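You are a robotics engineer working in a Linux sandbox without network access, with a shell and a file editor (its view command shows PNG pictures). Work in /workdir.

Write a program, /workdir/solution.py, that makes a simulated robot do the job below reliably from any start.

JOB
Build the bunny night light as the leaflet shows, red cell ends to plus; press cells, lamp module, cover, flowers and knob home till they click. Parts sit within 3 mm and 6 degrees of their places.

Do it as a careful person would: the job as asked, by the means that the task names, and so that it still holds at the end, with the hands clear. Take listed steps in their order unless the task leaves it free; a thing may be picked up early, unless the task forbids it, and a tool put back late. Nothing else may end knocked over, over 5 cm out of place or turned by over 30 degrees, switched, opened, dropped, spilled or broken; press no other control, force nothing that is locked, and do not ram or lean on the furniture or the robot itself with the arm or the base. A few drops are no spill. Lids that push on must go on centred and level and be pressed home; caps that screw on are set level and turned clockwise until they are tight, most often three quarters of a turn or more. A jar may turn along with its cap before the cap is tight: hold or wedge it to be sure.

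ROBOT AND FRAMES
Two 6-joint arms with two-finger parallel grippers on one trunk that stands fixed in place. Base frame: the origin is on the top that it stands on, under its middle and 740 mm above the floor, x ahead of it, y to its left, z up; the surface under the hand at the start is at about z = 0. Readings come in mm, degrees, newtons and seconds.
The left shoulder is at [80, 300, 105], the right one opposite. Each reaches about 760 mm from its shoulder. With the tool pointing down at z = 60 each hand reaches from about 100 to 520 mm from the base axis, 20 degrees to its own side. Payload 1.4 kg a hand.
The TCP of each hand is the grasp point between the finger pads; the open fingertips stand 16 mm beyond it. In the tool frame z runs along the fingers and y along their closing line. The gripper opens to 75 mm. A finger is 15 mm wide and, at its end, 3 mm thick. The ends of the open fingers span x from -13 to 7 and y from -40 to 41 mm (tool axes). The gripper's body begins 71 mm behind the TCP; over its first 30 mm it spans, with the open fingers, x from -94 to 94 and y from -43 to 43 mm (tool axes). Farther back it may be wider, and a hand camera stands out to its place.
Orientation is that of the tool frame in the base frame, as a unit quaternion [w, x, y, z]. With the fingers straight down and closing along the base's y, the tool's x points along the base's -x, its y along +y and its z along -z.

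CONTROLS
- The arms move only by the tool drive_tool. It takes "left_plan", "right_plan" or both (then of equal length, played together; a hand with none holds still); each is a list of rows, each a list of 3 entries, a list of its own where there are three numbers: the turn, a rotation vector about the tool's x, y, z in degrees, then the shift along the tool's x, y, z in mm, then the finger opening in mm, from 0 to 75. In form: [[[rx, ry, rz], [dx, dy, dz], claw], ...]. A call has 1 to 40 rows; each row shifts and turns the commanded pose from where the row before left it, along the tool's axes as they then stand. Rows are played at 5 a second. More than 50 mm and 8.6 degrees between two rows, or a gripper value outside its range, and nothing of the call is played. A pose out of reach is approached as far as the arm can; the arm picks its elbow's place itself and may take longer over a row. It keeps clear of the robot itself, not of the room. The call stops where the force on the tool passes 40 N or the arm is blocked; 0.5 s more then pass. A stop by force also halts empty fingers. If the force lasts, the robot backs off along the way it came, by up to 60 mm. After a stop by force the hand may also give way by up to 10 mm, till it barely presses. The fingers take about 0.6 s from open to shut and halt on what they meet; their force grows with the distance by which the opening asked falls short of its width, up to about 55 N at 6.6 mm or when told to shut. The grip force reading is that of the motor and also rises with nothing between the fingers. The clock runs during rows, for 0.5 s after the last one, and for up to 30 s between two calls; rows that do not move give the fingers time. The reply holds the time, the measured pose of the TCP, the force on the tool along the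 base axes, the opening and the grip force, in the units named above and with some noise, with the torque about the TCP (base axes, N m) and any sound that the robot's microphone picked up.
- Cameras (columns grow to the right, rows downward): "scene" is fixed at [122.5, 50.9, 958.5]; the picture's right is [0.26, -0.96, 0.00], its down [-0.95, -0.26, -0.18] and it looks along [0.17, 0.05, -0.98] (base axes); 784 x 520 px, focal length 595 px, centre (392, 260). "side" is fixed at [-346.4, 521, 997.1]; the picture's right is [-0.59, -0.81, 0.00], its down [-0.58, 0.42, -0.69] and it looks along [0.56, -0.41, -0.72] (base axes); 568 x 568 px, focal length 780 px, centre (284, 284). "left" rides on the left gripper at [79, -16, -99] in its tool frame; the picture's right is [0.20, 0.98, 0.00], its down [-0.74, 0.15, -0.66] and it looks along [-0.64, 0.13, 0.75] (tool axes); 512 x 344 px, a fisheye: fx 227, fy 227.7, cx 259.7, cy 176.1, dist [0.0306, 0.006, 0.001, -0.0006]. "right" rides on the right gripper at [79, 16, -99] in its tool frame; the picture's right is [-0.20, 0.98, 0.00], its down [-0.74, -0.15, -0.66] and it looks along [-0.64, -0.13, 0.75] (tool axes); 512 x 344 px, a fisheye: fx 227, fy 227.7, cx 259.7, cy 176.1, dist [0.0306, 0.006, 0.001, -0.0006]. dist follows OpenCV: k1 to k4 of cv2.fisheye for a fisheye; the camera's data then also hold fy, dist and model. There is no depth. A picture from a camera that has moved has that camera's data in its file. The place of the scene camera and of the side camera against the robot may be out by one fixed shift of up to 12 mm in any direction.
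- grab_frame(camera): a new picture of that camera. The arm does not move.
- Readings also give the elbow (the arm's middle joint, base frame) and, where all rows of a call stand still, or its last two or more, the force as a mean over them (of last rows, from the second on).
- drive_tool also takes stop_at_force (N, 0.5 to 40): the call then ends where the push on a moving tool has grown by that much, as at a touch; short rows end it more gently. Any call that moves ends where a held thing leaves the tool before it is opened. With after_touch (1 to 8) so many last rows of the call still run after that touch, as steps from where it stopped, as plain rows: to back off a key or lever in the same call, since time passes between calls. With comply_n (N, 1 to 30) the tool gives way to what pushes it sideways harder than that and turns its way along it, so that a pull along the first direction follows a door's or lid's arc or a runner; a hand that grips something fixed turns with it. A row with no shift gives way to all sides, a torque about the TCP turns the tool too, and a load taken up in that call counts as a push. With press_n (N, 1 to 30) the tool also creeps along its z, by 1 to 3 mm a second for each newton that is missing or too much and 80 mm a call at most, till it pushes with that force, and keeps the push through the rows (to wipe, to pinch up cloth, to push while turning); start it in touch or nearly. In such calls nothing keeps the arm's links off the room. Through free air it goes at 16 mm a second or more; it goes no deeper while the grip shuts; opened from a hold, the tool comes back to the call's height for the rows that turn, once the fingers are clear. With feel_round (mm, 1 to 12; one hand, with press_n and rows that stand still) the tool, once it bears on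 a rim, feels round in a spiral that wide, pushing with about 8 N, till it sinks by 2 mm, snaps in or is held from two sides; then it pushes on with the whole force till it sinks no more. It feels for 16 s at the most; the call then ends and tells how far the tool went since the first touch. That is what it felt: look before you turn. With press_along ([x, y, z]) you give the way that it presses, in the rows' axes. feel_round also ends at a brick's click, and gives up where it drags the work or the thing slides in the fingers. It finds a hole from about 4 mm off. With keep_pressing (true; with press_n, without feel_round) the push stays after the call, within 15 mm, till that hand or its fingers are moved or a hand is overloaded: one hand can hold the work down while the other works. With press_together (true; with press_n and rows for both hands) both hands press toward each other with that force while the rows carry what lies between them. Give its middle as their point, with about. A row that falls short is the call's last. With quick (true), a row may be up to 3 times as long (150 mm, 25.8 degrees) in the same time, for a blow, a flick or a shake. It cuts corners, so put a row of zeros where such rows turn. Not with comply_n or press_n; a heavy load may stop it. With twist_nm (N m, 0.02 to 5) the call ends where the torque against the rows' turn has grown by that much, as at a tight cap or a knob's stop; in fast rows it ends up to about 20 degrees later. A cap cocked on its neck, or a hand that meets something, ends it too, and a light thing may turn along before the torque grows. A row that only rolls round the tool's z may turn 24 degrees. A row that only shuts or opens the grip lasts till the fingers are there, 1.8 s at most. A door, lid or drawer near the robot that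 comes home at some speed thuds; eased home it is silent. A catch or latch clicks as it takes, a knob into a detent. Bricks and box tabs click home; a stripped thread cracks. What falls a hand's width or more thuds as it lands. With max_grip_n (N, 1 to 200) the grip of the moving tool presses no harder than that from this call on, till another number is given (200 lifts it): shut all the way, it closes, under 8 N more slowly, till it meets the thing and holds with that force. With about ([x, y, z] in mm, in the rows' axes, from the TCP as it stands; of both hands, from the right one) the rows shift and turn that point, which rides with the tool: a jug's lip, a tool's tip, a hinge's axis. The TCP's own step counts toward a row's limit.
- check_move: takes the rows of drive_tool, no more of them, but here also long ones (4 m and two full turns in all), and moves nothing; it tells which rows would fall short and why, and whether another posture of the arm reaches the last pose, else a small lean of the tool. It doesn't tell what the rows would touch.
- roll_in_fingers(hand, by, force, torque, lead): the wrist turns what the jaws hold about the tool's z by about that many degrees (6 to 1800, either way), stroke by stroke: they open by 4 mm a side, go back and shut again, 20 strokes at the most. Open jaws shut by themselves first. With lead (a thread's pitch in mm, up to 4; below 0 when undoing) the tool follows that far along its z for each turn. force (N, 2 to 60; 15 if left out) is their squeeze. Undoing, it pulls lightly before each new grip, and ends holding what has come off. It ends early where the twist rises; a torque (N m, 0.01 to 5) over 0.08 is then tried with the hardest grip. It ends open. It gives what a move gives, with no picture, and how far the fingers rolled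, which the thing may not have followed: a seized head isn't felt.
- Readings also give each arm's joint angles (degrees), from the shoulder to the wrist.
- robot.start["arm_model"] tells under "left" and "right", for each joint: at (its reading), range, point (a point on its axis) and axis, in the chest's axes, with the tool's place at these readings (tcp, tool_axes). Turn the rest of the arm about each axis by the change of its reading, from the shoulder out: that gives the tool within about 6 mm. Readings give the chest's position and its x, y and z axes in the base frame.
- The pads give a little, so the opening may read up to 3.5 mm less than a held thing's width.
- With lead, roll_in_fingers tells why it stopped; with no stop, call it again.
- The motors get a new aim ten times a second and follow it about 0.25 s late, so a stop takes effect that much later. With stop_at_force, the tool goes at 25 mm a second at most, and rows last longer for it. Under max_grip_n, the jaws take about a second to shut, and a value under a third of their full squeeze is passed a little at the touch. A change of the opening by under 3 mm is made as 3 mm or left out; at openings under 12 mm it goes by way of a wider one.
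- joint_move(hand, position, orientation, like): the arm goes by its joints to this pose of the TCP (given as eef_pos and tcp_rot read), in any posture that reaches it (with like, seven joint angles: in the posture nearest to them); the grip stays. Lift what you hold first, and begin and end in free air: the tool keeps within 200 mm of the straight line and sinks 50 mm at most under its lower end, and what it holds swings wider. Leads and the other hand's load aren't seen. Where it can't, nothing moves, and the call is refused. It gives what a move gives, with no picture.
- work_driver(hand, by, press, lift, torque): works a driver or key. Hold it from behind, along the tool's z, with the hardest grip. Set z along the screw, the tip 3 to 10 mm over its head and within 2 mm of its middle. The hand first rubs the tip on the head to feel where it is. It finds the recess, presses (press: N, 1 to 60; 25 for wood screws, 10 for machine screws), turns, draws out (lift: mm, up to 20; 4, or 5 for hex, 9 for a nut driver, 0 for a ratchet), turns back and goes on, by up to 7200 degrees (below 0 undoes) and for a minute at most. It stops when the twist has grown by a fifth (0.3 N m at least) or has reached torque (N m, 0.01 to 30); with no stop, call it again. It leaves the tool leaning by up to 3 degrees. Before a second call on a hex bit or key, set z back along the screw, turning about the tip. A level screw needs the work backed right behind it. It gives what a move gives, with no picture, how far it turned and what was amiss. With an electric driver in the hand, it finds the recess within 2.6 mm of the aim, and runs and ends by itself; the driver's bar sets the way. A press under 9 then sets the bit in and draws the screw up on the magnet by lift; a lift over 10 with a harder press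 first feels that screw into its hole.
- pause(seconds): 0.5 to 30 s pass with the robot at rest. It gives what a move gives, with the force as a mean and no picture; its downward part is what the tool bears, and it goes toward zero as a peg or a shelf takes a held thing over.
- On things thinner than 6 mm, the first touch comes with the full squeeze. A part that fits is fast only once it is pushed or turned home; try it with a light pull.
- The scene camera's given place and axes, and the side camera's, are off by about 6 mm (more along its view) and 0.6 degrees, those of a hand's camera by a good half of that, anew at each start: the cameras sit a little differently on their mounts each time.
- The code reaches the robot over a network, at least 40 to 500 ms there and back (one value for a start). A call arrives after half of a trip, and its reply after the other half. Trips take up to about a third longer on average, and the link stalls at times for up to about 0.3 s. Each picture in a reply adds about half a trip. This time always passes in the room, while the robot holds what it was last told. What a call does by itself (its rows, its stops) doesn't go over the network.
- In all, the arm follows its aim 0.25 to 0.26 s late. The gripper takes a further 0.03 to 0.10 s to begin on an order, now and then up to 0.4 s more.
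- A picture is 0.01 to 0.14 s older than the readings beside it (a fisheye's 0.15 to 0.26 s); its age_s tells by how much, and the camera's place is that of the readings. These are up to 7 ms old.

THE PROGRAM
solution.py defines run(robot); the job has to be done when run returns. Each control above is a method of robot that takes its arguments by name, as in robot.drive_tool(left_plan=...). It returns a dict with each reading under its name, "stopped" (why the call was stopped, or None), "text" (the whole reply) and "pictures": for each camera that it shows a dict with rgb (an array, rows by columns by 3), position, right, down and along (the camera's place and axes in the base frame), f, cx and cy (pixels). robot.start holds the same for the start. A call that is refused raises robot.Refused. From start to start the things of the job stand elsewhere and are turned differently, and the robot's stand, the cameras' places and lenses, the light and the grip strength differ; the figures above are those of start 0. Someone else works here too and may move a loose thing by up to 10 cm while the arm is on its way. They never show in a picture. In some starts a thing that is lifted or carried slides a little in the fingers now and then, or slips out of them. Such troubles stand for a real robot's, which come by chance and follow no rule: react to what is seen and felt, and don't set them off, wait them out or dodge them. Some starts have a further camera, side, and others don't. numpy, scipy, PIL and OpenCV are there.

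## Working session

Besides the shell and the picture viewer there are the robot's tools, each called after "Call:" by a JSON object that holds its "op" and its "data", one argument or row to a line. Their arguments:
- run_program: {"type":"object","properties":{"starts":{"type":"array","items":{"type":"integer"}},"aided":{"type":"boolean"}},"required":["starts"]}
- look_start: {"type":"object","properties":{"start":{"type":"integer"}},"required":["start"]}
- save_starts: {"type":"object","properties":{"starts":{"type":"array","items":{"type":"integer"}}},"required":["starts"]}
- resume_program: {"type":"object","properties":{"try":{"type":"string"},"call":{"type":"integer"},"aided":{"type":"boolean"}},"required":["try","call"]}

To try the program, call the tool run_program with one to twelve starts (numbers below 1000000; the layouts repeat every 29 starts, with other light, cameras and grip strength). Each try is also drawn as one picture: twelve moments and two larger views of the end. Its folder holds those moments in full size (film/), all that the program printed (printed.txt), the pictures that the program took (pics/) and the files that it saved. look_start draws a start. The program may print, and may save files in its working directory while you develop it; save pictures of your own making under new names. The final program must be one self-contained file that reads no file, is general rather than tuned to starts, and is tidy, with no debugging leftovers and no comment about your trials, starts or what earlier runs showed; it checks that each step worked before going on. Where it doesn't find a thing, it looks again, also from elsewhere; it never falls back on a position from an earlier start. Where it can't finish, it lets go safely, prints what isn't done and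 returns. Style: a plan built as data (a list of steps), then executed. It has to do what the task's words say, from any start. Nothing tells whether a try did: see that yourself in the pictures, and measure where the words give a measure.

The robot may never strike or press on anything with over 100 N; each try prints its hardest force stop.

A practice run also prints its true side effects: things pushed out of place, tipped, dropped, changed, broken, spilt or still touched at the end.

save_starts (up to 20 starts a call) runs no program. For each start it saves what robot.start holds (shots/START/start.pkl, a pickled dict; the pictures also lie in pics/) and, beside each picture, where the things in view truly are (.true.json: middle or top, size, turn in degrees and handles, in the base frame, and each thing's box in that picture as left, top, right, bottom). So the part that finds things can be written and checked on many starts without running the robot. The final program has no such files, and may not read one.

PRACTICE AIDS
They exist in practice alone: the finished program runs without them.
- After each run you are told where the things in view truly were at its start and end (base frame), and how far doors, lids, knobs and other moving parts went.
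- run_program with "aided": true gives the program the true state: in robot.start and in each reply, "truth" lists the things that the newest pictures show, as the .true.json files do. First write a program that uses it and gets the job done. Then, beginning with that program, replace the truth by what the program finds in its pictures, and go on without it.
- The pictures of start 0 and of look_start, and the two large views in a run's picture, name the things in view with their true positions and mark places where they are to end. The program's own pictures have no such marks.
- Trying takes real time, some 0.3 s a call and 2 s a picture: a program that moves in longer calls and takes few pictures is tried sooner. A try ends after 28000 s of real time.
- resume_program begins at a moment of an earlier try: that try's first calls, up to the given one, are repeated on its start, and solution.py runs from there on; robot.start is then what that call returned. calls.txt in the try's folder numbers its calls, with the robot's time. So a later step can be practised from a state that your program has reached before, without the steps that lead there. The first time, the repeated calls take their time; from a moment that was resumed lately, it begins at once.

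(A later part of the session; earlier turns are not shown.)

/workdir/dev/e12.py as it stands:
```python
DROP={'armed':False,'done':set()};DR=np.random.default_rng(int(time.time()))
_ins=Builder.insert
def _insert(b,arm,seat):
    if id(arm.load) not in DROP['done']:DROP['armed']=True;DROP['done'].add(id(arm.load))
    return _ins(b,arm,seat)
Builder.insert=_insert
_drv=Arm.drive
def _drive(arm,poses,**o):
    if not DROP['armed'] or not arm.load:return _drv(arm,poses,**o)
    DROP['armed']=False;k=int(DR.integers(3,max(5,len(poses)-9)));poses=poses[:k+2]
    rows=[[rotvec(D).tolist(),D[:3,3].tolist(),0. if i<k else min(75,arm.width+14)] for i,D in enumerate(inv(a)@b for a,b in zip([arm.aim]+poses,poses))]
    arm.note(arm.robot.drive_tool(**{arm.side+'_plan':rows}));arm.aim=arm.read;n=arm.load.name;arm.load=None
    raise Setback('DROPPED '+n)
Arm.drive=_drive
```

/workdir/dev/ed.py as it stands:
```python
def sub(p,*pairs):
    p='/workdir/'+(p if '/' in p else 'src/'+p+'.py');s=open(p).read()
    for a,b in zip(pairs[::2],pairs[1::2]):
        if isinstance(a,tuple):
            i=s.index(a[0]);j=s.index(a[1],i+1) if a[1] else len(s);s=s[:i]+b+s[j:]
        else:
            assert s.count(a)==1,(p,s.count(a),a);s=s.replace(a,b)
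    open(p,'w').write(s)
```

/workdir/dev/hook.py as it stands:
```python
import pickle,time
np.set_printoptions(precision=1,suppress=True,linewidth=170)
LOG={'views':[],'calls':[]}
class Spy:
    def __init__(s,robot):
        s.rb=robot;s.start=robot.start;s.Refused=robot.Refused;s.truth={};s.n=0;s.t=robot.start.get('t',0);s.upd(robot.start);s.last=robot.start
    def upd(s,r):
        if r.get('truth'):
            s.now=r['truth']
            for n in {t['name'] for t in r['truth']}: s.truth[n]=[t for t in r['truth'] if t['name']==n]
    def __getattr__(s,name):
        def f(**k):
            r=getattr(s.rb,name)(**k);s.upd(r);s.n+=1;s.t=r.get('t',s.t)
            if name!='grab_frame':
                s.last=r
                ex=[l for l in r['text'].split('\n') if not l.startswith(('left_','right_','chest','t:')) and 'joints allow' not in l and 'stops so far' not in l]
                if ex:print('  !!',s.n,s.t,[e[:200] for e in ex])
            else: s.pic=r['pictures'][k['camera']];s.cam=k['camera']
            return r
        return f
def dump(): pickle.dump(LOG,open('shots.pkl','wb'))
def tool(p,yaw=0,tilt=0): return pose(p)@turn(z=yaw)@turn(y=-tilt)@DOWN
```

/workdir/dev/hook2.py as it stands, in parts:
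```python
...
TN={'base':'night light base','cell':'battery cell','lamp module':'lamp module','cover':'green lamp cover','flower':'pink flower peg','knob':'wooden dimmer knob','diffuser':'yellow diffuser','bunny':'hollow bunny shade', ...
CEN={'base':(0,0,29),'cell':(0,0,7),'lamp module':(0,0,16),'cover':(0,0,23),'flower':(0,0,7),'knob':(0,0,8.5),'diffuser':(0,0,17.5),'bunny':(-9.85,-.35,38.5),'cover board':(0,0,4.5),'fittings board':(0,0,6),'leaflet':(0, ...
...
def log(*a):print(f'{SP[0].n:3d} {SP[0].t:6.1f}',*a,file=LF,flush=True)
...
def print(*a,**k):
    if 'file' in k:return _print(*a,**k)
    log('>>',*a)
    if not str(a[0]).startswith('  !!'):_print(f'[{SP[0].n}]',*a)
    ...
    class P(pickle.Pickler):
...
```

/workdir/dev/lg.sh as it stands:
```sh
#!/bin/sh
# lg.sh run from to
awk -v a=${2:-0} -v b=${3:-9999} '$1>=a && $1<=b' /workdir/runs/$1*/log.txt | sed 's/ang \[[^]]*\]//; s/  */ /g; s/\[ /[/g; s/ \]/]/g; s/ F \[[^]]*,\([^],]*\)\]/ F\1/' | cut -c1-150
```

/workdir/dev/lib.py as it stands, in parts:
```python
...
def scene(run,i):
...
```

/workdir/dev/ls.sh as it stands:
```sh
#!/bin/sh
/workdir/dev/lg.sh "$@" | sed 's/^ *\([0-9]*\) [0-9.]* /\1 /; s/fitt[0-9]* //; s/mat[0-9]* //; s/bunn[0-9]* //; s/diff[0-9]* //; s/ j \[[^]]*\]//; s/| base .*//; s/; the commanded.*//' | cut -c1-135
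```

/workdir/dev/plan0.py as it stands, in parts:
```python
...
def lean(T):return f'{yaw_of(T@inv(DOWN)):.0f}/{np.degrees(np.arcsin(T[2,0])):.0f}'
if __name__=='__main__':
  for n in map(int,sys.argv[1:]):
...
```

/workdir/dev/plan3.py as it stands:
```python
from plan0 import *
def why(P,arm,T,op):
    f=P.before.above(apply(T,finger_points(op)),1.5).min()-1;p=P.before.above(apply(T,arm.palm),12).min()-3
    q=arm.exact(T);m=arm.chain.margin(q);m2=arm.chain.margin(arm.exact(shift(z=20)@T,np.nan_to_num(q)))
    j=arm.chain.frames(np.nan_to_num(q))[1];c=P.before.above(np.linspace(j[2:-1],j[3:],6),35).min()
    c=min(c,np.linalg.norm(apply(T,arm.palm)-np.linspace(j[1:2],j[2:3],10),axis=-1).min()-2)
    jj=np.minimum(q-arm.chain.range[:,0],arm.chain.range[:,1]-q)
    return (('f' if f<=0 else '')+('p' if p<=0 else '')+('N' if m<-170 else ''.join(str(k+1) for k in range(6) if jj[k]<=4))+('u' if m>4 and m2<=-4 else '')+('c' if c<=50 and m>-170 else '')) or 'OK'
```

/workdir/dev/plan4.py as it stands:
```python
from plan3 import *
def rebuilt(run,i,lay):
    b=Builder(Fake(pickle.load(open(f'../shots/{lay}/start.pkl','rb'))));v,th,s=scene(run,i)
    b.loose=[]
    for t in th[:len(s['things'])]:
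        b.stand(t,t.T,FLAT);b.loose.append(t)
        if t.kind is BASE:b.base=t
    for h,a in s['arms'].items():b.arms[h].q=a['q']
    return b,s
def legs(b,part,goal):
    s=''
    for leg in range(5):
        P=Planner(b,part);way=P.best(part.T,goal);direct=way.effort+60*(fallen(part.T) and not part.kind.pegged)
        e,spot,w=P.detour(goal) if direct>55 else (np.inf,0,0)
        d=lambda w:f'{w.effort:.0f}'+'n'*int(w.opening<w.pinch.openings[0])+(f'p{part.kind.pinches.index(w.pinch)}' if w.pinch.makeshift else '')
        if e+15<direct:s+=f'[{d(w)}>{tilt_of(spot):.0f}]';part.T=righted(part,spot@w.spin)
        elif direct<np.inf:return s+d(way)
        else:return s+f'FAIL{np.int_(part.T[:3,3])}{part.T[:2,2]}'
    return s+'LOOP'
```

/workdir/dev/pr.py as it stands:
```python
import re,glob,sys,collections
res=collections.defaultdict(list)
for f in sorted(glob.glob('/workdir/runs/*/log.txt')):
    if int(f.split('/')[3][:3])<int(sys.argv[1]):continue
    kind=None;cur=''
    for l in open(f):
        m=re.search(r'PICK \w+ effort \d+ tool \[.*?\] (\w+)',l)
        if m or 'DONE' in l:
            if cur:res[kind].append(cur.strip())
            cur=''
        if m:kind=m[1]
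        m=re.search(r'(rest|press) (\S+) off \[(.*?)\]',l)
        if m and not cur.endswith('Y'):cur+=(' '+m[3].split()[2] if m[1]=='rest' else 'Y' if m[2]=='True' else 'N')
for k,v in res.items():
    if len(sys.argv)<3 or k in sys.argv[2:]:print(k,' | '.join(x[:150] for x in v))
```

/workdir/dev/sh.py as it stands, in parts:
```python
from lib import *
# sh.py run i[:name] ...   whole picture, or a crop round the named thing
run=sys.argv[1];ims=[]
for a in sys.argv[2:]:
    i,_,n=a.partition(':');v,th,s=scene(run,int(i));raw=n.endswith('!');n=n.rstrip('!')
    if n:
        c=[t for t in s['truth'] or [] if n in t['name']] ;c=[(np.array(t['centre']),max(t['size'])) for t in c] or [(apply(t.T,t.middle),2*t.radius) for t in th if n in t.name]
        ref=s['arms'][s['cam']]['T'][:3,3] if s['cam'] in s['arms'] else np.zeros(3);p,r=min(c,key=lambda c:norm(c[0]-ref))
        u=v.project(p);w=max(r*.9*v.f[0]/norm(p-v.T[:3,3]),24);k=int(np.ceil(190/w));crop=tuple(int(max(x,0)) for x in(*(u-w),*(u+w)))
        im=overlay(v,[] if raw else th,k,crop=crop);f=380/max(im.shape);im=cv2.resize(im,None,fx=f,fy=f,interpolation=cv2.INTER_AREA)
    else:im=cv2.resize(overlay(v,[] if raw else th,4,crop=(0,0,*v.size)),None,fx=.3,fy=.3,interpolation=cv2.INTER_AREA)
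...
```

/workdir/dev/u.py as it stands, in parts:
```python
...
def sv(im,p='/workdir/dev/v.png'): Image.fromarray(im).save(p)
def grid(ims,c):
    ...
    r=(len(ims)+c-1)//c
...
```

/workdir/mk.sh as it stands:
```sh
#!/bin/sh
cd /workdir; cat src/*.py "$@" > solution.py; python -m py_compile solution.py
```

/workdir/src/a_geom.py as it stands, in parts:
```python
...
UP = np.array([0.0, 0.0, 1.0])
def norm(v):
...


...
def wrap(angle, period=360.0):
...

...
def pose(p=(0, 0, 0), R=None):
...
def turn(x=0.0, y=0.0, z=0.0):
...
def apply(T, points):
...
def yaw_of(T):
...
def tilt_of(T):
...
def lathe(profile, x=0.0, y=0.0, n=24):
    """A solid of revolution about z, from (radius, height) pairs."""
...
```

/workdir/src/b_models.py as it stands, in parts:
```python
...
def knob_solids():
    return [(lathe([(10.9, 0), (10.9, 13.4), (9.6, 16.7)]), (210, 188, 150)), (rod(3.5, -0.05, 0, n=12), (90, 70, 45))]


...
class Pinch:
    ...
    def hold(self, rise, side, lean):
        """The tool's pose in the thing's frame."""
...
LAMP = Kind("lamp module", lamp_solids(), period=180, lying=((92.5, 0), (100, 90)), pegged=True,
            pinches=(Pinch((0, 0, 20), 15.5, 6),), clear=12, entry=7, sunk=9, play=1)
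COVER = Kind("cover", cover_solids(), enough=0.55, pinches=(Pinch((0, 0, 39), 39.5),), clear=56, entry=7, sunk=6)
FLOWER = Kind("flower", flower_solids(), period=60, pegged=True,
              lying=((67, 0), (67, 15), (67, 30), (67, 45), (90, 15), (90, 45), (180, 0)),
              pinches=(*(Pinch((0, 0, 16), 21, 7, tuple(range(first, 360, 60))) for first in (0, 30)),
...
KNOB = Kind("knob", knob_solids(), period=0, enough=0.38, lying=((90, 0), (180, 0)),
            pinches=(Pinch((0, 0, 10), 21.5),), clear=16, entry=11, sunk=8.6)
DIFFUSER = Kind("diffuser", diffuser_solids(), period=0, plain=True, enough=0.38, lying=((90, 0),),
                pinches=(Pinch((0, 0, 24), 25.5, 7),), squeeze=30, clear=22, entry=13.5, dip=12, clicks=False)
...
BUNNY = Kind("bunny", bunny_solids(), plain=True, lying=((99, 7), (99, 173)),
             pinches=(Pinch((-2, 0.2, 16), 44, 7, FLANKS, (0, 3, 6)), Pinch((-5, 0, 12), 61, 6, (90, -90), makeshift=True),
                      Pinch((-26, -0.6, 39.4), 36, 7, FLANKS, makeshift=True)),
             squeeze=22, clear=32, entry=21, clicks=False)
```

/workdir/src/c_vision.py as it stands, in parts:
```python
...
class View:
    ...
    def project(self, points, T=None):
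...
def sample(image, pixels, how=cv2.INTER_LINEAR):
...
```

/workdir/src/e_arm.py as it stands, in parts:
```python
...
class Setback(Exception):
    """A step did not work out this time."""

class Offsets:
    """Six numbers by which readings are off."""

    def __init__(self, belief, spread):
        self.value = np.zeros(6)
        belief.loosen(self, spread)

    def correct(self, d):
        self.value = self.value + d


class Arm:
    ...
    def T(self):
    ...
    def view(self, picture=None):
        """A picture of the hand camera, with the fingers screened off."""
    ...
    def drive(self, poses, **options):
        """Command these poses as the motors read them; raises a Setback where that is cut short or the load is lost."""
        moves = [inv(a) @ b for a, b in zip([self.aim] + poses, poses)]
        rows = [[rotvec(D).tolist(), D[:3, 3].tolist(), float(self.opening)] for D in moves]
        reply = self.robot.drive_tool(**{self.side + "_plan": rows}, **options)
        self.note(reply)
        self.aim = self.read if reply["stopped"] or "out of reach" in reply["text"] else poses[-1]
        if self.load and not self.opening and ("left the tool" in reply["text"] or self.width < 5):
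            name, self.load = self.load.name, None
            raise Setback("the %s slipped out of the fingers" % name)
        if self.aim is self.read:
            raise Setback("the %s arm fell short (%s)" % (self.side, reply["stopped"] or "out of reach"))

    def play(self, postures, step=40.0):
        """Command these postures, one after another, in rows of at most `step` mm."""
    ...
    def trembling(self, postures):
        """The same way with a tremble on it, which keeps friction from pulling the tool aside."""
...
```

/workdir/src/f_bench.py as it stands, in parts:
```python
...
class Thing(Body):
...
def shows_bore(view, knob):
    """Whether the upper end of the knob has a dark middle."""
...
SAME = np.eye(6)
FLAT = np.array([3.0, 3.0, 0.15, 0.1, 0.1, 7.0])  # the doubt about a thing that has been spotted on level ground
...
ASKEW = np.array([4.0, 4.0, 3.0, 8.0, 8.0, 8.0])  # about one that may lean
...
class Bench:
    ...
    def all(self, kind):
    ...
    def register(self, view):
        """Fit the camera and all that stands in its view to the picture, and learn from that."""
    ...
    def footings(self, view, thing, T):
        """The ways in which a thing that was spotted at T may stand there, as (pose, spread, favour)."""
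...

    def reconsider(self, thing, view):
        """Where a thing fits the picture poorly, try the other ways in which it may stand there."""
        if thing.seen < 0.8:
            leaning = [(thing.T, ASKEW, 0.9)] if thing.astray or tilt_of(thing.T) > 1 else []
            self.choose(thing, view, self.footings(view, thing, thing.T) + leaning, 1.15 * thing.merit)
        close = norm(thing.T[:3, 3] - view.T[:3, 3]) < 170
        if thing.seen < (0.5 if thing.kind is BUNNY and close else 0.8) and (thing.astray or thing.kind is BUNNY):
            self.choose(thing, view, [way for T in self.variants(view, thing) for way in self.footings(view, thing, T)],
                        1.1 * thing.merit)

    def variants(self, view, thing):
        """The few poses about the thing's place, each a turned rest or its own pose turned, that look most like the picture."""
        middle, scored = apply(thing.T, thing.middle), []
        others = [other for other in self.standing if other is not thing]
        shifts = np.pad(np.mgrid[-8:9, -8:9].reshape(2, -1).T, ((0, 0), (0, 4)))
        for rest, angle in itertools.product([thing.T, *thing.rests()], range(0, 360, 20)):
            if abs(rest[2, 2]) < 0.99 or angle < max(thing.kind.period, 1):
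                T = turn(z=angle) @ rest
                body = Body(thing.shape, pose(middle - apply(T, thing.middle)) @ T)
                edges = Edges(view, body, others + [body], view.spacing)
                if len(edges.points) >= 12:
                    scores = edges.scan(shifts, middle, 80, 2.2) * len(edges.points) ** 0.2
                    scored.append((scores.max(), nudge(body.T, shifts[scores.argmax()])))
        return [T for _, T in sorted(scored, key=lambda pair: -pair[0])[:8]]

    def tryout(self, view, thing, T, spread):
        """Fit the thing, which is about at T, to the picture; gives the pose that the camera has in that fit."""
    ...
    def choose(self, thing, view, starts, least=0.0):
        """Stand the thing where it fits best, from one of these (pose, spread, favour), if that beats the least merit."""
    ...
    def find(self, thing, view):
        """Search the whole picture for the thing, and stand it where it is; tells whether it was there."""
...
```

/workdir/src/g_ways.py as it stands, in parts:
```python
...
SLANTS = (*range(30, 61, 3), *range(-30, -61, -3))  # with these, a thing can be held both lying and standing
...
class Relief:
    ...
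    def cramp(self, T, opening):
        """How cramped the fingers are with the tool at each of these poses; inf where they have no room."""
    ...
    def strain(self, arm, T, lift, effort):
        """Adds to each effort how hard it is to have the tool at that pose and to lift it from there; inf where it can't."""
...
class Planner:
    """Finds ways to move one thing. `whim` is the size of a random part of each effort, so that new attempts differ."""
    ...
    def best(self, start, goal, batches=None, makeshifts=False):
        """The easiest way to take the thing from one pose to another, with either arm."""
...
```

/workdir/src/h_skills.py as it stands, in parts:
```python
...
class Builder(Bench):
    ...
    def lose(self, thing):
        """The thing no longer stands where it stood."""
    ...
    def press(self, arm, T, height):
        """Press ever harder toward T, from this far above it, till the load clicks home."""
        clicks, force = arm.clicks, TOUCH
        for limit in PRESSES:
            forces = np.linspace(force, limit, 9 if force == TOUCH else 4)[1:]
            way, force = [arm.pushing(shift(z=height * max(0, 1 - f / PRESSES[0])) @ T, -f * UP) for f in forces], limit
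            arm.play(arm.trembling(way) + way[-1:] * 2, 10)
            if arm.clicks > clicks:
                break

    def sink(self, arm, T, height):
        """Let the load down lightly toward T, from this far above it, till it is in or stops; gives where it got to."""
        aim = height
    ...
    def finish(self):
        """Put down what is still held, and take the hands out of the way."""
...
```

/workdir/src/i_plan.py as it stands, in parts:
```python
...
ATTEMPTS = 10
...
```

```bash
cd /workdir/dev; ./q <<'E'
from ed import *
sub('h_skills',
'''            arm.play(arm.trembling(way) + way[-1:] * 2, 10)
            if arm.clicks > clicks:
''','''            try:
                arm.play(arm.trembling(way) + way[-1:] * 2, 10)
            except Stopped:
                break
            if arm.clicks > clicks:
''')
sub('e_arm','''class Offsets:''','''class Stopped(Setback):
    """A move was cut short."""


class Offsets:''','raise Setback("the %s arm fell short','raise Stopped("the %s arm fell short')
E
cat > ast1.py <<'E'
from plan4 import *
exec([l for l in open('hook2.py') if l.startswith('TN=')][0]);exec([l for l in open('hook2.py') if l.startswith('CEN=')][0])
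def test(run,i,name,astray=True):
    b,s=rebuilt(run,i,int(run.split('start')[1])%29);v=scene(run,i)[0];v.terms={Offsets(b.belief,[.5,.5,.5,.05,.05,.05]):SAME};t0=time.time();s0=0
    if s['cam'] in s['arms']:
        tip=s['arms'][s['cam']]['T'][:3,3];p=min(b.all(KN[name]),key=lambda t:norm(t.T[:3,3]-tip));p.astray=astray
        b.register(v);s0=p.seen;b.reconsider(p,v)
        if not p.sighted:b.lose(p);b.find(p,v)
    else:p=Thing(KN[name]);p.astray=astray;b.find(p,v)
    if p not in b.standing:return f'{i}:NONE'
    c=apply(p.T,CEN[name]);x=min((t for t in s['truth'] if t['name']==TN[name]),key=lambda t:norm(t['centre']-c))
    return f"{i}{s['cam'][0]}:{np.int_(np.round(c-x['centre'])).tolist()} t{tilt_of(p.T):.0f}/{x['tilt']}"+(f" y{wrap(yaw_of(p.T)-x['yaw'],p.kind.period):.0f}" if p.kind.period>100 else '')+f" s{s0*100:.0f}>{p.seen*100:.0f} {time.time()-t0:.0f}s"
if __name__=='__main__':
  run=sys.argv[1]
  for a in sys.argv[2:]:
    n,ids=a.split(':');print(n,' | '.join(test(run,int(i),n).replace(', ',',') for i in ids.split(',')),flush=True)
E
sed -i 's/        if t.kind is BASE:b.base=t/        if t.kind is BASE:b.base=t;t.deck+=DECK*any(c==GREEN for _,c in t.solids)/' plan4.py
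python ast1.py 026_start100 "lamp module:27,28,31" flower:52,53,63,64,66,80,86,87,88,90,92,98,101,102 knob:113,114,115 cover:38 > o1 2>&1 & python ast1.py 026_start104 "lamp module:23,24,27,28,32,36" flower:57,58,62,66,67,71,76,79,81 cover:49 > o2 2>&1; wait; cat o1 o2; python ast1.py 025_start47 cell:6,12
```

```text
lamp module 27s:[-1,0,0] t92/93 y1 s0>93 4s | 28r:[0,-1,0] t93/93 y1 s79>79 1s | 31r:[-1,1,0] t93/93 y-0 s76>76 1s
flower 52s:[-1,1,0] t67/67 s0>88 11s | 53r:[-2,-1,4] t68/67 s63>78 3s | 63s:[0,1,-1] t69/75 s0>81 11s | 64r:[-5,4,3] t90/147 s24>56 2s | 66r:[0,1,-1] t70/75 s68>79 2s | 80r:[-2,2,1] t69/68 s12>80 2s | 86r:[2,-2,-1] t157/149 s20>55 2s | 87s:[-3,2,7] t178/149 s0>70 11s | 88r:[-1,23,-9] t66/149 s27>54 2s | 90r:[-5,5,-6] t91/149 s28>47 2s | 92r:[0,1,3] t89/149 s35>53 2s | 98l:[-2,1,0] t91/90 s52>72 2s | 101s:[-1,2,0] t69/68 s0>90 10s | 102l:[-1,2,0] t70/68 s82>82 0s
knob 113s:[-1,1,2] t90/180 s0>80 2s | 114r:[-1,-3,0] t0/180 s80>80 0s | 115r:[-1,-1,2] t90/180 s73>100 2s
cover 38s:[-2,2,-5] t15/16 y-0 s0>99 1s
lamp module 23s:[0,0,1] t91/89 y-2 s0>84 4s | 24r:[1,-3,2] t93/89 y77 s49>73 2s | 27r:[-1,0,-1] t102/100 y1 s61>86 1s | 28r:[0,-1,-1] t100/100 y-2 s35>84 1s | 32r:[0,1,-1] t100/100 y2 s68>95 1s | 36r:[1,0,-1] t102/101 y1 s91>91 0s
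flower 57s:[0,1,0] t67/68 s0>89 11s | 58l:[0,1,0] t67/68 s36>89 2s | 62s:[0,0,2] t180/180 s0>80 10s | 66s:[2,-1,0] t64/67 s0>95 11s | 67l:[0,0,0] t66/68 s80>80 0s | 71l:[0,0,0] t69/68 s77>87 2s | 76l:[1,0,0] t178/180 s79>79 1s | 79r:[0,-3,-3] t67/67 s90>90 0s | 81r:[1,-1,-1] t62/67 s67>83 0s
cover 49s:[1,0,-6] t16/17 y0 s0>97 1s
cell 6s:[0,2,0] t0/121 y1 s0>94 1s | 12r:[0,2,0] t0/121 y2 s25>73 2s
```

```bash
cd /workdir/dev; ./q <<'E'
from ast1 import *
run='026_start100'
for i in(105,111,113,114,115,116):
    b,s=rebuilt(run,i,13);v=scene(run,i)[0];v.terms={Offsets(b.belief,[.5,.5,.5,.05,.05,.05]):SAME}
    x=[t for t in s['truth'] if 'knob' in t['name']][0]
    c=apply(b.all(KNOB)[0].T,(0,0,8.3)) if b.all(KNOB) else np.array([268.1,-102.5,8.3])
    b.standing=[t for t in b.standing if t.kind is not KNOB];p=Thing(KNOB);o=''
    for T in(np.eye(4),turn(x=180)):
        b.tryout(v,p,pose(c)@T@pose(-p.middle),FLAT);top=apply(p.T,p.middle)+8.3*UP
        o+=f' {p.seen:.2f}/{p.edges} {shows_bore(v,p)}'
    print(i,x['tilt'],o,[np.int_(np.median(sample(v.rgb,v.project(top+lathe([(r,0)]))),0)).tolist() for r in(1,2,3,4,6.5)])
E
```

```text
105 0  0.90/39 False 0.30/40 False [[198, 177, 143], [199, 178, 144], [199, 177, 144], [200, 178, 145], [200, 178, 145]]
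111 0  0.75/56 False 0.37/68 False [[206, 183, 149], [207, 183, 149], [207, 184, 148], [207, 183, 148], [204, 180, 142]]
113 180  0.66/38 True 1.00/38 True [[130, 117, 96], [136, 122, 99], [145, 130, 107], [165, 149, 125], [191, 174, 147]]
114 180  0.54/30 True 1.00/27 True [[67, 55, 31], [68, 55, 29], [91, 81, 54], [121, 116, 85], [128, 131, 92]]
115 180  0.51/30 True 0.93/28 True [[65, 53, 29], [65, 52, 27], [85, 90, 58], [117, 121, 88], [134, 129, 91]]
116 180  0.53/29 True 0.96/25 True [[57, 51, 24], [62, 52, 24], [81, 70, 43], [109, 109, 81], [113, 121, 88]]
```

```bash
cd /workdir/dev; ./q <<'E'
from ed import *
sub('b_models','(90, 70, 45)','(120, 104, 80)','(90, 45), (180, 0))','(90, 45), (152, 0), (180, 0))')
sub('f_bench',
('    def reconsider','    def variants'),
'''    def reconsider(self, thing, view):
        """Where a thing fits the picture poorly, try the other ways in which it may stand there."""
        if thing.seen < 0.8:
            leaning = [(thing.T, ASKEW, 0.9)] if thing.astray or tilt_of(thing.T) > 1 else []
            self.choose(thing, view, self.footings(view, thing, thing.T) + leaning, 1.15 * thing.merit)
        shaded = thing.kind.plain and norm(thing.T[:3, 3] - view.T[:3, 3]) < 170
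        if thing.seen < (0.5 if shaded else 0.9 if view.dist is None else 0.8) and (thing.astray or thing.kind is BUNNY):
            starts = [way for T in self.variants(view, thing) for way in self.footings(view, thing, T)]
            self.choose(thing, view, starts, 1.1 * thing.merit)

''')
E
python ast1.py 026_start100 flower:64,86,87,88,90,92 knob:113,114,115 > o1 2>&1 & python det1.py 0 1 2 3 4 5 6 7 8 9 10 11 12 13 14 > o2 2>&1;  wait; cat o1 o2;  python det1.py $(seq 15 21) > o1 &  python det1.py $(seq 22 28) >o2; wait; cat o1 o2
```

```text
flower 64r:[-1,1,-1] t148/147 s24>72 2s | 86r:[1,-1,-1] t149/149 s20>62 3s | 87s:[-3,2,2] t99/149 s0>83 13s | 88r:[-1,3,-1] t150/149 s27>85 2s | 90r:[0,2,-1] t151/149 s28>59 2s | 92r:[0,2,-1] t149/149 s35>82 2s
knob 113s:[-1,-1,-1] t179/180 s0>100 2s | 114r:[-1,-3,0] t0/180 s80>80 0s | 115r:[-1,-1,2] t90/180 s73>100 2s
 0 leaf:e7 y-0 t0/0 s0.00 (11s)
 1 leaf:e10 y1 t0/0 s0.00 peg:e1 y5 t0/0 s0.87 (12s)
 2 leaf:e593 y173 t0/0 s0.00@[45.28  2.18] (11s)
 3 leaf:e198 y-179 t0/0 s0.00@[421.45 -47.52] peg:NONE (13s)
 4 leaf:e12 y0 t0/0 s0.00 cove:NONE (11s)
 5 leaf:e9 y0 t0/0 s0.00 (11s)
 6 leaf:e11 y0 t0/0 s0.00 (14s)
 7 leaf:e5 y-1 t0/0 s0.00 (11s)
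 8 leaf:e2 y0 t0/0 s0.00 (13s)
 9 cove:e36 y89 t0/0 s0.57@[315.2  301.18] leaf:e3 y0 t0/0 s0.00 (12s)
10 leaf:e3 y-1 t0/0 s0.00 (14s)
11 leaf:e11 y1 t0/0 s0.00 (13s)
12 leaf:e10 y1 t0/0 s0.00 shad:NONE (12s)
13 leaf:e8 y0 t0/0 s0.00 shad:e3 y-9 t98/97 s0.87 (13s)
14 leaf:e8 y-0 t0/0 s0.00 (14s)
15 leaf:e13 y0 t0/0 s0.00 (15s)
16 leaf:e16 y0 t0/0 s0.00 (16s)
17 leaf:e6 y-0 t0/0 s0.00 (13s)
18 leaf:e11 y1 t0/0 s0.00 (13s)
19 leaf:e8 y0 t0/0 s0.00 cove:NONE (13s)
20 leaf:e1 y0 t0/0 s0.00 cove:NONE peg:e1 y6 t0/0 s0.87 (11s)
21 leaf:e66 y-0 t0/0 s0.00@[612.61 317.44] (12s)
22 leaf:e11 y1 t0/0 s0.00 (13s)
23 leaf:e9 y1 t0/0 s0.00 (14s)
24 leaf:e11 y-0 t0/0 s0.00 (13s)
25 leaf:e7 y-0 t0/0 s0.00 (13s)
26 leaf:e9 y1 t0/0 s0.00 (16s)
27 leaf:e8 y1 t0/0 s0.00 peg:e2 y-22 t0/0 s0.59 peg:NONE (12s)
28 leaf:e10 y-0 t0/0 s0.00 (12s)
```

```bash
cd /workdir; ls -d runs/012* | sed 's/.*start//' | tr '\n' ' '; cat > dev/e13.py <<'E'
PLAN=[PLAN[k] for k in (2,3,4,5,7,8,9)];ATTEMPTS=6
_perf=Builder.perform
def _perform(b,step):
    if not _perf(b,step):
        print('GAVE UP',step.name);b.finish()
        if step.kind is COVER or b.busy.load:return False
    return True
Builder.perform=_perform
E
./mk.sh dev/hook.py dev/hook2.py dev/e12.py dev/e13.py
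```

```text
11 13 14 17 21 22 23 24 26 4 5 8 
```

Call:
{"op": "run_program", "data": {
  "starts": [105,110],
  "aided": true
}}

```text
start 105: the program ran to its end; ended at 1145 s after 365 calls; force stops 0; side effects: none; picture: runs/027_start105/film.png
truly, at the start (base frame, mm): night light base middle [271.0, 1.0, 29.0], turned 171.0 degrees; yellow diffuser middle [397.0, -247.0, 27.0], turned -79.0 degrees; hollow bunny shade middle [197.0, 175.0, 43.0], turned 68.0 degrees; battery cell middle [302.0, -161.0, 16.0], turned -80.0 degrees; battery cell middle [346.0, -154.0, 16.0], turned -80.0 degrees; lamp module middle [333.0, -252.0, 25.0], turned -80.0 degrees; green lamp cover middle [373.0, 208.0, 32.0], turned -30.0 degrees; wooden dimmer knob middle [403.0, -180.0, 18.0], turned -80.0 degrees; pink flower peg middle [452.0, -131.0, 16.0], turned -80.0 degrees; pink flower peg middle [461.0, -185.0, 16.0], turned -80.0 degrees; pink flower peg middle [470.0, -239.0, 16.0], turned -80.0 degrees; night light fittings board middle [385.0, -203.0, 6.0], turned -80.0 degrees; night light cover board middle [344.0, 208.0, 5.0], turned -86.0 degrees; night light leaflet middle [619.0, 10.0, 133.0], turned -87.0 degrees
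truly, at the end (base frame, mm): night light base middle [271.0, 1.0, 29.0], turned 171.0 degrees; yellow diffuser middle [328.0, -95.0, 13.0], turned 85.0 degrees; hollow bunny shade middle [280.0, -1.0, 98.0], turned 169.0 degrees; battery cell middle [302.0, -161.0, 16.0], turned -80.0 degrees; battery cell middle [346.0, -154.0, 16.0], turned -80.0 degrees; lamp module middle [271.0, 1.0, 39.0], turned -8.0 degrees; green lamp cover middle [271.0, 1.0, 37.0], turned 171.0 degrees; wooden dimmer knob middle [229.0, 42.0, 56.0], turned -55.0 degrees; pink flower peg middle [296.0, 40.0, 53.0], turned -9.0 degrees; pink flower peg middle [461.0, -185.0, 16.0], turned -80.0 degrees; pink flower peg middle [328.0, 28.0, 53.0], turned -131.0 degrees; night light cover board middle [344.0, 208.0, 5.0], turned -86.0 degrees; night light fittings board middle [385.0, -203.0, 6.0], turned -80.0 degrees
[12] lamp module: DROPPED lamp module
[46] cover: DROPPED cover
[82] first flower: DROPPED flower
[93] first flower: the flower slipped out of the fingers
[108] first flower: the base is not where it was
[139] second flower: DROPPED flower
[169] knob: DROPPED knob
[185] knob: the knob is not where it was
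[231] diffuser: DROPPED diffuser
[237] diffuser: neither arm can bring the diffuser to its place
[241] diffuser: the diffuser is not where it was
[245] diffuser: neither arm can bring the diffuser to its place
[249] diffuser: neither arm can bring the diffuser to its place
[253] diffuser: neither arm can bring the diffuser to its place
[253] GAVE UP diffuser
[264] bunny: DROPPED bunny
[307] bunny: the bunny does not sit in its place
[338] bunny: the bunny does not sit in its place
[365] The night light is built.

start 110: the program ran to its end; ended at 2242 s after 683 calls; force stops 0; side effects: none; picture: runs/027_start110/film.png
truly, at the start (base frame, mm): night light base middle [326.0, 9.0, 29.0], turned -97.0 degrees; yellow diffuser middle [342.0, -247.0, 27.0], turned -98.0 degrees; hollow bunny shade middle [303.0, 182.0, 47.0], turned 39.0 degrees; battery cell middle [280.0, -135.0, 16.0], turned -100.0 degrees; battery cell middle [325.0, -142.0, 16.0], turned -100.0 degrees; lamp module middle [279.0, -231.0, 25.0], turned -100.0 degrees; green lamp cover middle [442.0, 187.0, 32.0], turned -97.0 degrees; wooden dimmer knob middle [370.0, -186.0, 18.0], turned -100.0 degrees; pink flower peg middle [432.0, -156.0, 16.0], turned -100.0 degrees; pink flower peg middle [422.0, -210.0, 16.0], turned -100.0 degrees; pink flower peg middle [413.0, -265.0, 16.0], turned -100.0 degrees; night light cover board middle [392.0, 194.0, 5.0], turned -97.0 degrees; night light fittings board middle [345.0, -202.0, 6.0], turned -100.0 degrees; night light leaflet middle [613.0, -21.0, 133.0], turned -95.0 degrees
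truly, at the end (base frame, mm): night light base middle [326.0, 6.0, 29.0], turned -97.0 degrees; yellow diffuser middle [301.0, 137.0, 27.0], turned 42.0 degrees; hollow bunny shade middle [347.0, 191.0, 44.0], turned -129.0 degrees; battery cell middle [280.0, -135.0, 16.0], turned -100.0 degrees; battery cell middle [324.0, -142.0, 16.0], turned -100.0 degrees; lamp module middle [240.0, -214.0, 19.0], turned 13.0 degrees; green lamp cover middle [326.0, 6.0, 37.0], turned -97.0 degrees; wooden dimmer knob middle [429.0, -101.0, 9.0], turned -144.0 degrees; pink flower peg middle [297.0, 62.0, 53.0], turned 38.0 degrees; pink flower peg middle [422.0, -211.0, 16.0], turned -100.0 degrees; pink flower peg middle [286.0, 30.0, 53.0], turned -78.0 degrees; night light fittings board middle [344.0, -202.0, 6.0], turned -100.0 degrees; night light cover board middle [397.0, 194.0, 5.0], turned -97.0 degrees
[10] lamp module: DROPPED lamp module
[16] lamp module: neither arm can bring the lamp module to its place
[20] lamp module: neither arm can bring the lamp module to its place
[24] lamp module: neither arm can bring the lamp module to its place
[28] lamp module: neither arm can bring the lamp module to its place
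[32] lamp module: neither arm can bring the lamp module to its place
[32] GAVE UP lamp module
[42] cover: DROPPED cover
[78] first flower: DROPPED flower
[88] first flower: the fingers did not close on the flower
[135] second flower: DROPPED flower
[209] knob: DROPPED knob
[216] knob: neither arm can bring the knob to its place
[220] knob: neither arm can bring the knob to its place
[224] knob: neither arm can bring the knob to its place
[228] knob: neither arm can bring the knob to its place
[232] knob: neither arm can bring the knob to its place
[232] GAVE UP knob
[240] diffuser: DROPPED diffuser
[414] diffuser: the diffuser does not sit in its place
[449] bunny: DROPPED bunny
[645] bunny: the bunny would not go home
[657] bunny: the bunny is not where it was
[667] bunny: the bunny is not where it was
[671] bunny: the bunny is not where it was
[682] bunny: the bunny is not where it was
[682] GAVE UP bunny
[683] The night light is built.
```

```bash
cd /workdir; F='s/flow[0-9]* //g; s/knob[0-9]* //; s/cove[0-9]* //; s/cell[0-9]* //g'; (dev/ls.sh 027_start105 231 246; echo; dev/ls.sh 027_start110 10 20;  dev/ls.sh 027_start110 209 217) | sed "$F"; cd dev; python - <<'E'
import re
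for r,a in(('105',(235,245)),('110',(14,16)),('110',(213,216))):
    print([m[1] for l in open(f'../runs/027_start{r}/log.txt') if a[0]<=int(l.split()[0])<=a[1] for m in [re.search(r'#(\d+)',l)] if m])
E
```

```text
231 >> diffuser: DROPPED diffuser
235 scene#56 base95
235 find diffuser [327. -96.2 13.1] y87 t89 TRUE [328 -95 13] y85 t90 seen 0.97
237 look#57 r base88 
237 >> diffuser: neither arm can bring the diffuser to its place
241 look#58 r base90 
241 find diffuser [325.9 -96.2 13.] y-94 t89 TRUE [328 -95 13] y85 t90 seen 0.95
241 >> diffuser: the diffuser is not where it was
245 look#59 r base92 
245 >> diffuser: neither arm can bring the diffuser to its place

10 >> lamp module: DROPPED lamp module
14 scene#3 base96 bunn89
14 find lamp module [238.4 -212.7 19.5] y11 t100 TRUE [240 -214 19] y13 t102 seen 0.94
16 look#4 r base76 lamp79 
16 >> lamp module: neither arm can bring the lamp module to its place
20 look#5 r base79 lamp83 
20 >> lamp module: neither arm can bring the lamp module to its place
209 >> knob: DROPPED knob
213 scene#49 base87 lamp96 bunn51
213 find [428.4 -100.6 8.2] y155 t178 TRUE [429 -101 9] y-144 t180 seen 0.98
216 look#50 r base90 
216 >> knob: neither arm can bring the to its place
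['56', '57', '58', '59']
['3', '4']
['49', '50']
```

```bash
cd /workdir/dev; python sh.py 027_start105 57; cp v.png m0.png; python sh.py 027_start110 4; cp v.png m1.png; python sh.py 027_start110 50; ./q <<'E'
from plan4 import *
sv(grid([cv2.resize(cv2.imread(f)[...,::-1],None,fx=.8,fy=.8,interpolation=cv2.INTER_AREA) for f in('m0.png','m1.png','v.png')],3))
for run,i,kind,k in(('027_start105',57,DIFFUSER,8),('027_start110',4,LAMP,2),('027_start110',50,KNOB,7)):
    b,s=rebuilt(run,i,int(run[9:])%29);p=b.all(kind)[0];P=Planner(b,p);w=P.best(p.T,None,makeshifts=True);print(run,kind.name,w.effort,p.T[:3,2],p.T[2,:3])
    pin=kind.pinches[0];ax=p.T[:3,2];ok=set()
    for arm in b.arms.values():
      opts=list(itertools.product(pin.rises,pin.sides,{*SLANTS,*range(-180,180,10)}));H=p.T@np.array([pin.hold(*o) for o in opts])
      e=P.before.strain(arm,H,20,np.minimum(*[P.before.cramp(H,o) for o in pin.openings]));print(arm.side,sorted({o[2] for o,x in zip(opts,e) if x<np.inf}))
E
```

```text
027_start105 diffuser inf [ 1.   -0.07  0.02] [-0.    1.    0.02]
left []
right []
027_start110 lamp module 0.37065832618220107 [-0.96 -0.21 -0.19] [ 0.98  0.   -0.19]
left []
right [-120, -110, -100, -90, -80, -60, -57, -54, -51, -50]
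027_start110 knob 3.7303579167042713 [-0.02 -0.01 -1.  ] [-0.02  0.01 -1.  ]
left [-150, 170]
right [-180, -170, -160, -150, 170]
```

View /workdir/dev/v.png

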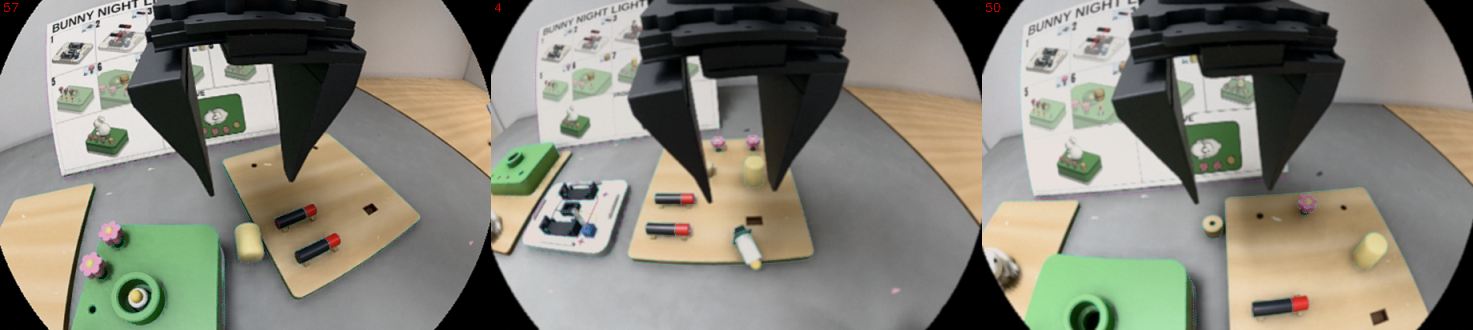

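```bash
cd /workdir; F='s/flow[0-9]* //g; s/knob[0-9]* //; s/cove[0-9]* //; s/cell[0-9]* //g; s/lamp[0-9]* //g'; G='PICK\|>>\|SET D\|find\|REPLAN\|DONE'; dev/ls.sh 027_start110 240 448 | sed "$F" | grep "$G" | cut -c1-125; dev/ls.sh 027_start110 240 414 | sed "$F" | grep "held" | cut -c1-100 | head -14; python dev/pr.py 27 diffuser bunny knob
```

```text
240 >> diffuser: DROPPED diffuser
244 find diffuser [373.7 -40.4 58.8] y-141 t91 TRUE [374 -41 59] y-140 t91 seen 0.96
244 PICK right effort 40 tool [0.2 -0.3 -0.9] diffuser [373.7 -40.4 58.8] y-141 t91 TRUE [374 -41 59] y-140 t91
247 find diffuser [373.4 -40.6 61.] y-140 t86 TRUE [374 -41 59] y-140 t91 seen 0.97
253 SET DOWN [216.4 -105.6 5.3] 24
260 PICK right effort 1 tool [0. 0. -1.] diffuser [216.1 -106.7 17.5] y-165 t0 TRUE [219 -109 18] y-152 t180
262 find diffuser [217.5 -108.9 21.8] y-161 t1 TRUE [219 -109 18] y-152 t180 seen 0.98
414 find diffuser [325.2 9.3 67.9] y79 t2 TRUE [327 6 63] y88 t177 seen 0.92
414 >> diffuser: the diffuser does not sit in its place
416 PICK right effort 3 tool [0. -0. -1.] diffuser [325.2 9.3 67.9] y79 t2 TRUE [327 6 63] y88 t177
441 DONE diffuser [325.7 7.3 63.6] y83 t0 TRUE [326 6 63] y85 t179 
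441 PICK left effort 4 tool [0. -0. -1.] bunny [382.9 178.8 47.6] y55 t0 TRUE [385 178 47] y55 t0
255 look#61 r base72 | held 0.87/46 ERR [-0.1 -1.2 1.3] y0 t23/155 GRIP [-1.1 -0.1 2.3 0. -1.2 -0
270 look#65 r base74 | held 0.98/41 ERR [-1. -0.1 4.6] y0 t0/179
274 look#66 r base73 | held 1.00/42 ERR [-1.2 -0.5 4.8] y0 t0/179
313 look#67 r base73 | held 0.98/41 ERR [-1.4 0.2 4.1] y0 t0/179
316 look#68 r base72 | held 0.98/42 ERR [-0.7 -0.6 4.7] y0 t0/180
353 look#69 r base75 | held 1.00/40 ERR [-1.5 0.4 4.1] y0 t1/178
356 look#70 r base74 | held 0.97/40 ERR [-1.4 0.3 3.9] y0 t0/179
358 look#71 r base74 | held 0.95/40 ERR [-1. -0.2 4.3] y0 t0/179
397 look#72 r base74 | held 0.95/39 ERR [-1.9 -0.9 3.2] y0 t1/177
401 look#73 r base76 | held 0.98/41 ERR [-1.5 -0.6 3.5] y0 t0/178
knob 10.8 10.6 10. 7.4Y
bunny -44.2 | 15.6 6.9 1.1 0.6 | 15.4 8.3 1.6 1. | 15.3 8. 0.4 -0.2 | -49.5 | 19.5 19.2 18.8 18.1 20.1 19.7 17.6 7.9 5.8 5.6 5.5 5.6 5.4 5.9 5.7 5.8 5.6 5.4 5.5 5.5 17.4 12.5 10.8 9.9 9.8 9.4 9.1 8.3 8.3 7.7 7.7 7.1 6.4 5.9 5.5 
diffuser -41. | 4.2 4.1 4. 3.7 3.9 4. 3.7 3.8 3.9 3.4 3.7 4. 3.8 3.9 3.7 4.3 3.6 3. 3.5 3.6 3.4 3.6 3.3 3.3 3.1 3.5 3.5 3.3 3.3 3.5 3. 3.2 2.7 3.1 2.9 2.8 3. 2.8 2.8  | 5.2 2.6 2.2 2.1
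```

```bash
cd /workdir/dev; python sh.py 027_start110 55:diff! 57:diff! 58:diff! 62:diff! 63:diff! 65:diff!; cp v.png m0.png; python sh.py 027_start105 56:diff! 57:diff! 58:diff! 60:diff!; ./q <<'E'
from u import *
a=cv2.imread('m0.png');b=cv2.imread('v.png');ims=[a[380*r:380*r+380,380*c:380*c+380] for r,c in((0,0),(0,1),(0,2),(0,3),(1,0),(1,1))]+[b[:380,380*c:380*c+380] for c in range(4)]
sv(grid([cv2.resize(i[...,::-1],(220,220),interpolation=cv2.INTER_AREA) for i in ims],5))
E
```

```text
(no output)
```

View /workdir/dev/v.png

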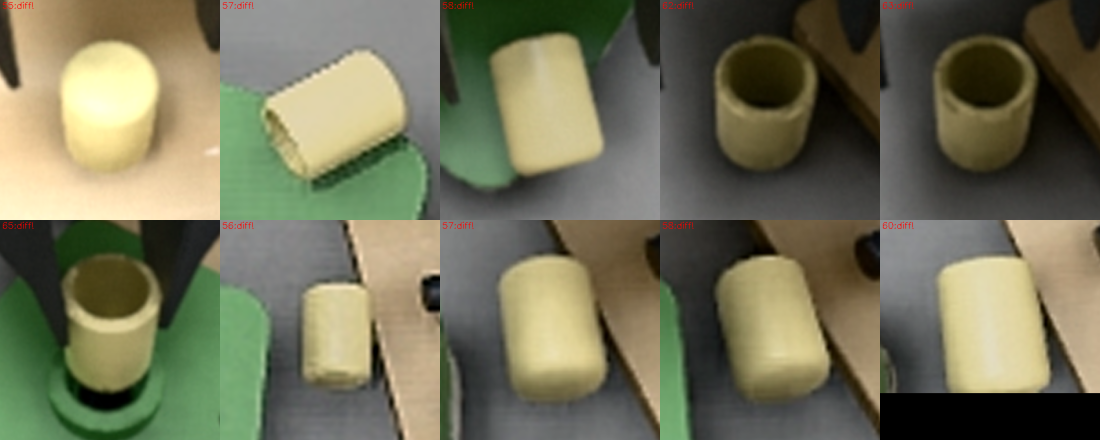

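```bash
cd /workdir; F='s/flow[0-9]* //g; s/knob[0-9]* //; s/cove[0-9]* //; s/cell[0-9]* //g; s/lamp[0-9]* //g; s/fitt[0-9]* //; s/mat[0-9]* //; s/ j \[[^]]*\]//; s/^ *\([0-9]*\) [0-9.]* /\1 /; s/| base.*//'; G='PICK\|>>\|SET D\|find\|REPLAN\|DONE'; dev/lg.sh 027_start105 300 365 | sed "$F" | grep "$G" | cut -c1-125; echo; dev/lg.sh 027_start110 449 683 | sed "$F" | grep "$G\|held" | cut -c1-125 | awk '!/held/ || ++n%3==1'
```

```text
307 >> bunny: the bunny does not sit in its place
309 PICK left effort 3 tool [-0. -0. -1.] bunny [281.1 0.1 98.1] y172 t0 TRUE [282 2 98] y172 t0
338 >> bunny: the bunny does not sit in its place
340 PICK right effort 8 tool [-0. -0. -1.] bunny [281. -0.3 98.1] y171 t0 TRUE [283 1 98] y170 t0
364 DONE bunny [279.1 -1.7 98.1] y171 t0 TRUE [280 -1 98] y169 t0 
365 >> The night light is built.

449 >> bunny: DROPPED bunny
453 find bunny [382. 175.6 30.4] y23 t97 TRUE [383 175 28] y30 t97 seen 0.90
453 PICK left effort 46 tool [0.4 -0.5 -0.7] bunny [382. 175.6 30.4] y23 t97 TRUE [383 175 28] y30 t97
461 SET DOWN [237.4 378.1 8.] 24
464 look#87 l | held 0.83/133 ERR [-3. -2.1 1.6] y-0 t24/25
469 PICK left effort 1 tool [-0. 0. -1.] bunny [234.1 368.6 38.5] y59 t0 TRUE [232 371 38] y31 t0
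471 find bunny [232.4 372.7 38.2] y31 t1 TRUE [232 371 38] y31 t0 seen 0.86
472 REPLAN
472 PICK left effort 2 tool [0. 0. -1.] bunny [232.4 372.7 38.2] y31 t1 TRUE [232 371 38] y31 t0
527 look#93 l base68 | held 0.79/120 ERR [-0. -1.1 1.] y-0 t0/1
571 look#96 l base69 | held 0.79/113 ERR [-0.5 -1.3 1.3] y0 t0/1
645 >> bunny: the bunny would not go home
646 SET DOWN [309.3 144.3 9.] 0
654 PICK left effort 5 tool [-0. -0. -1.] bunny [315.7 151.8 47.5] y-132 t0 TRUE [347 191 44] y-129 t70
657 find bunny NONE
657 >> bunny: the bunny is not where it was
661 find bunny NONE
662 find bunny NONE
664 find bunny [467.7 -173.1 28.9] y-80 t100 TRUE [347 191 44] y-129 t70 seen 0.50
664 find bunny [473.2 -164.4 29.1] y78 t98 TRUE [347 191 44] y-129 t70 seen 0.88
664 PICK right effort 56 tool [0.7 0. -0.7] bunny [473.2 -164.4 29.1] y78 t98 TRUE [347 191 44] y-129 t70
667 find bunny [481. -165.8 29.2] y161 t100 TRUE [347 191 44] y-129 t70 seen 0.56
667 >> bunny: the bunny is not where it was
669 PICK right effort 51 tool [0.1 0.5 -0.9] bunny [481. -165.8 29.2] y161 t100 TRUE [347 191 44] y-129 t70
671 find bunny NONE
671 >> bunny: the bunny is not where it was
675 find bunny NONE
676 find bunny NONE
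678 find bunny [419.6 23.9 77.3] y-24 t99 TRUE [347 191 44] y-129 t70 seen 0.43
678 find bunny [421.9 22.5 76.8] y-26 t100 TRUE [347 191 44] y-129 t70 seen 0.61
678 PICK right effort 67 tool [0.4 0.6 -0.6] bunny [421.9 22.5 76.8] y-26 t100 TRUE [347 191 44] y-129 t70
682 find bunny NONE
682 >> bunny: the bunny is not where it was
682 >> GAVE UP bunny
683 >> The night light is built.
```

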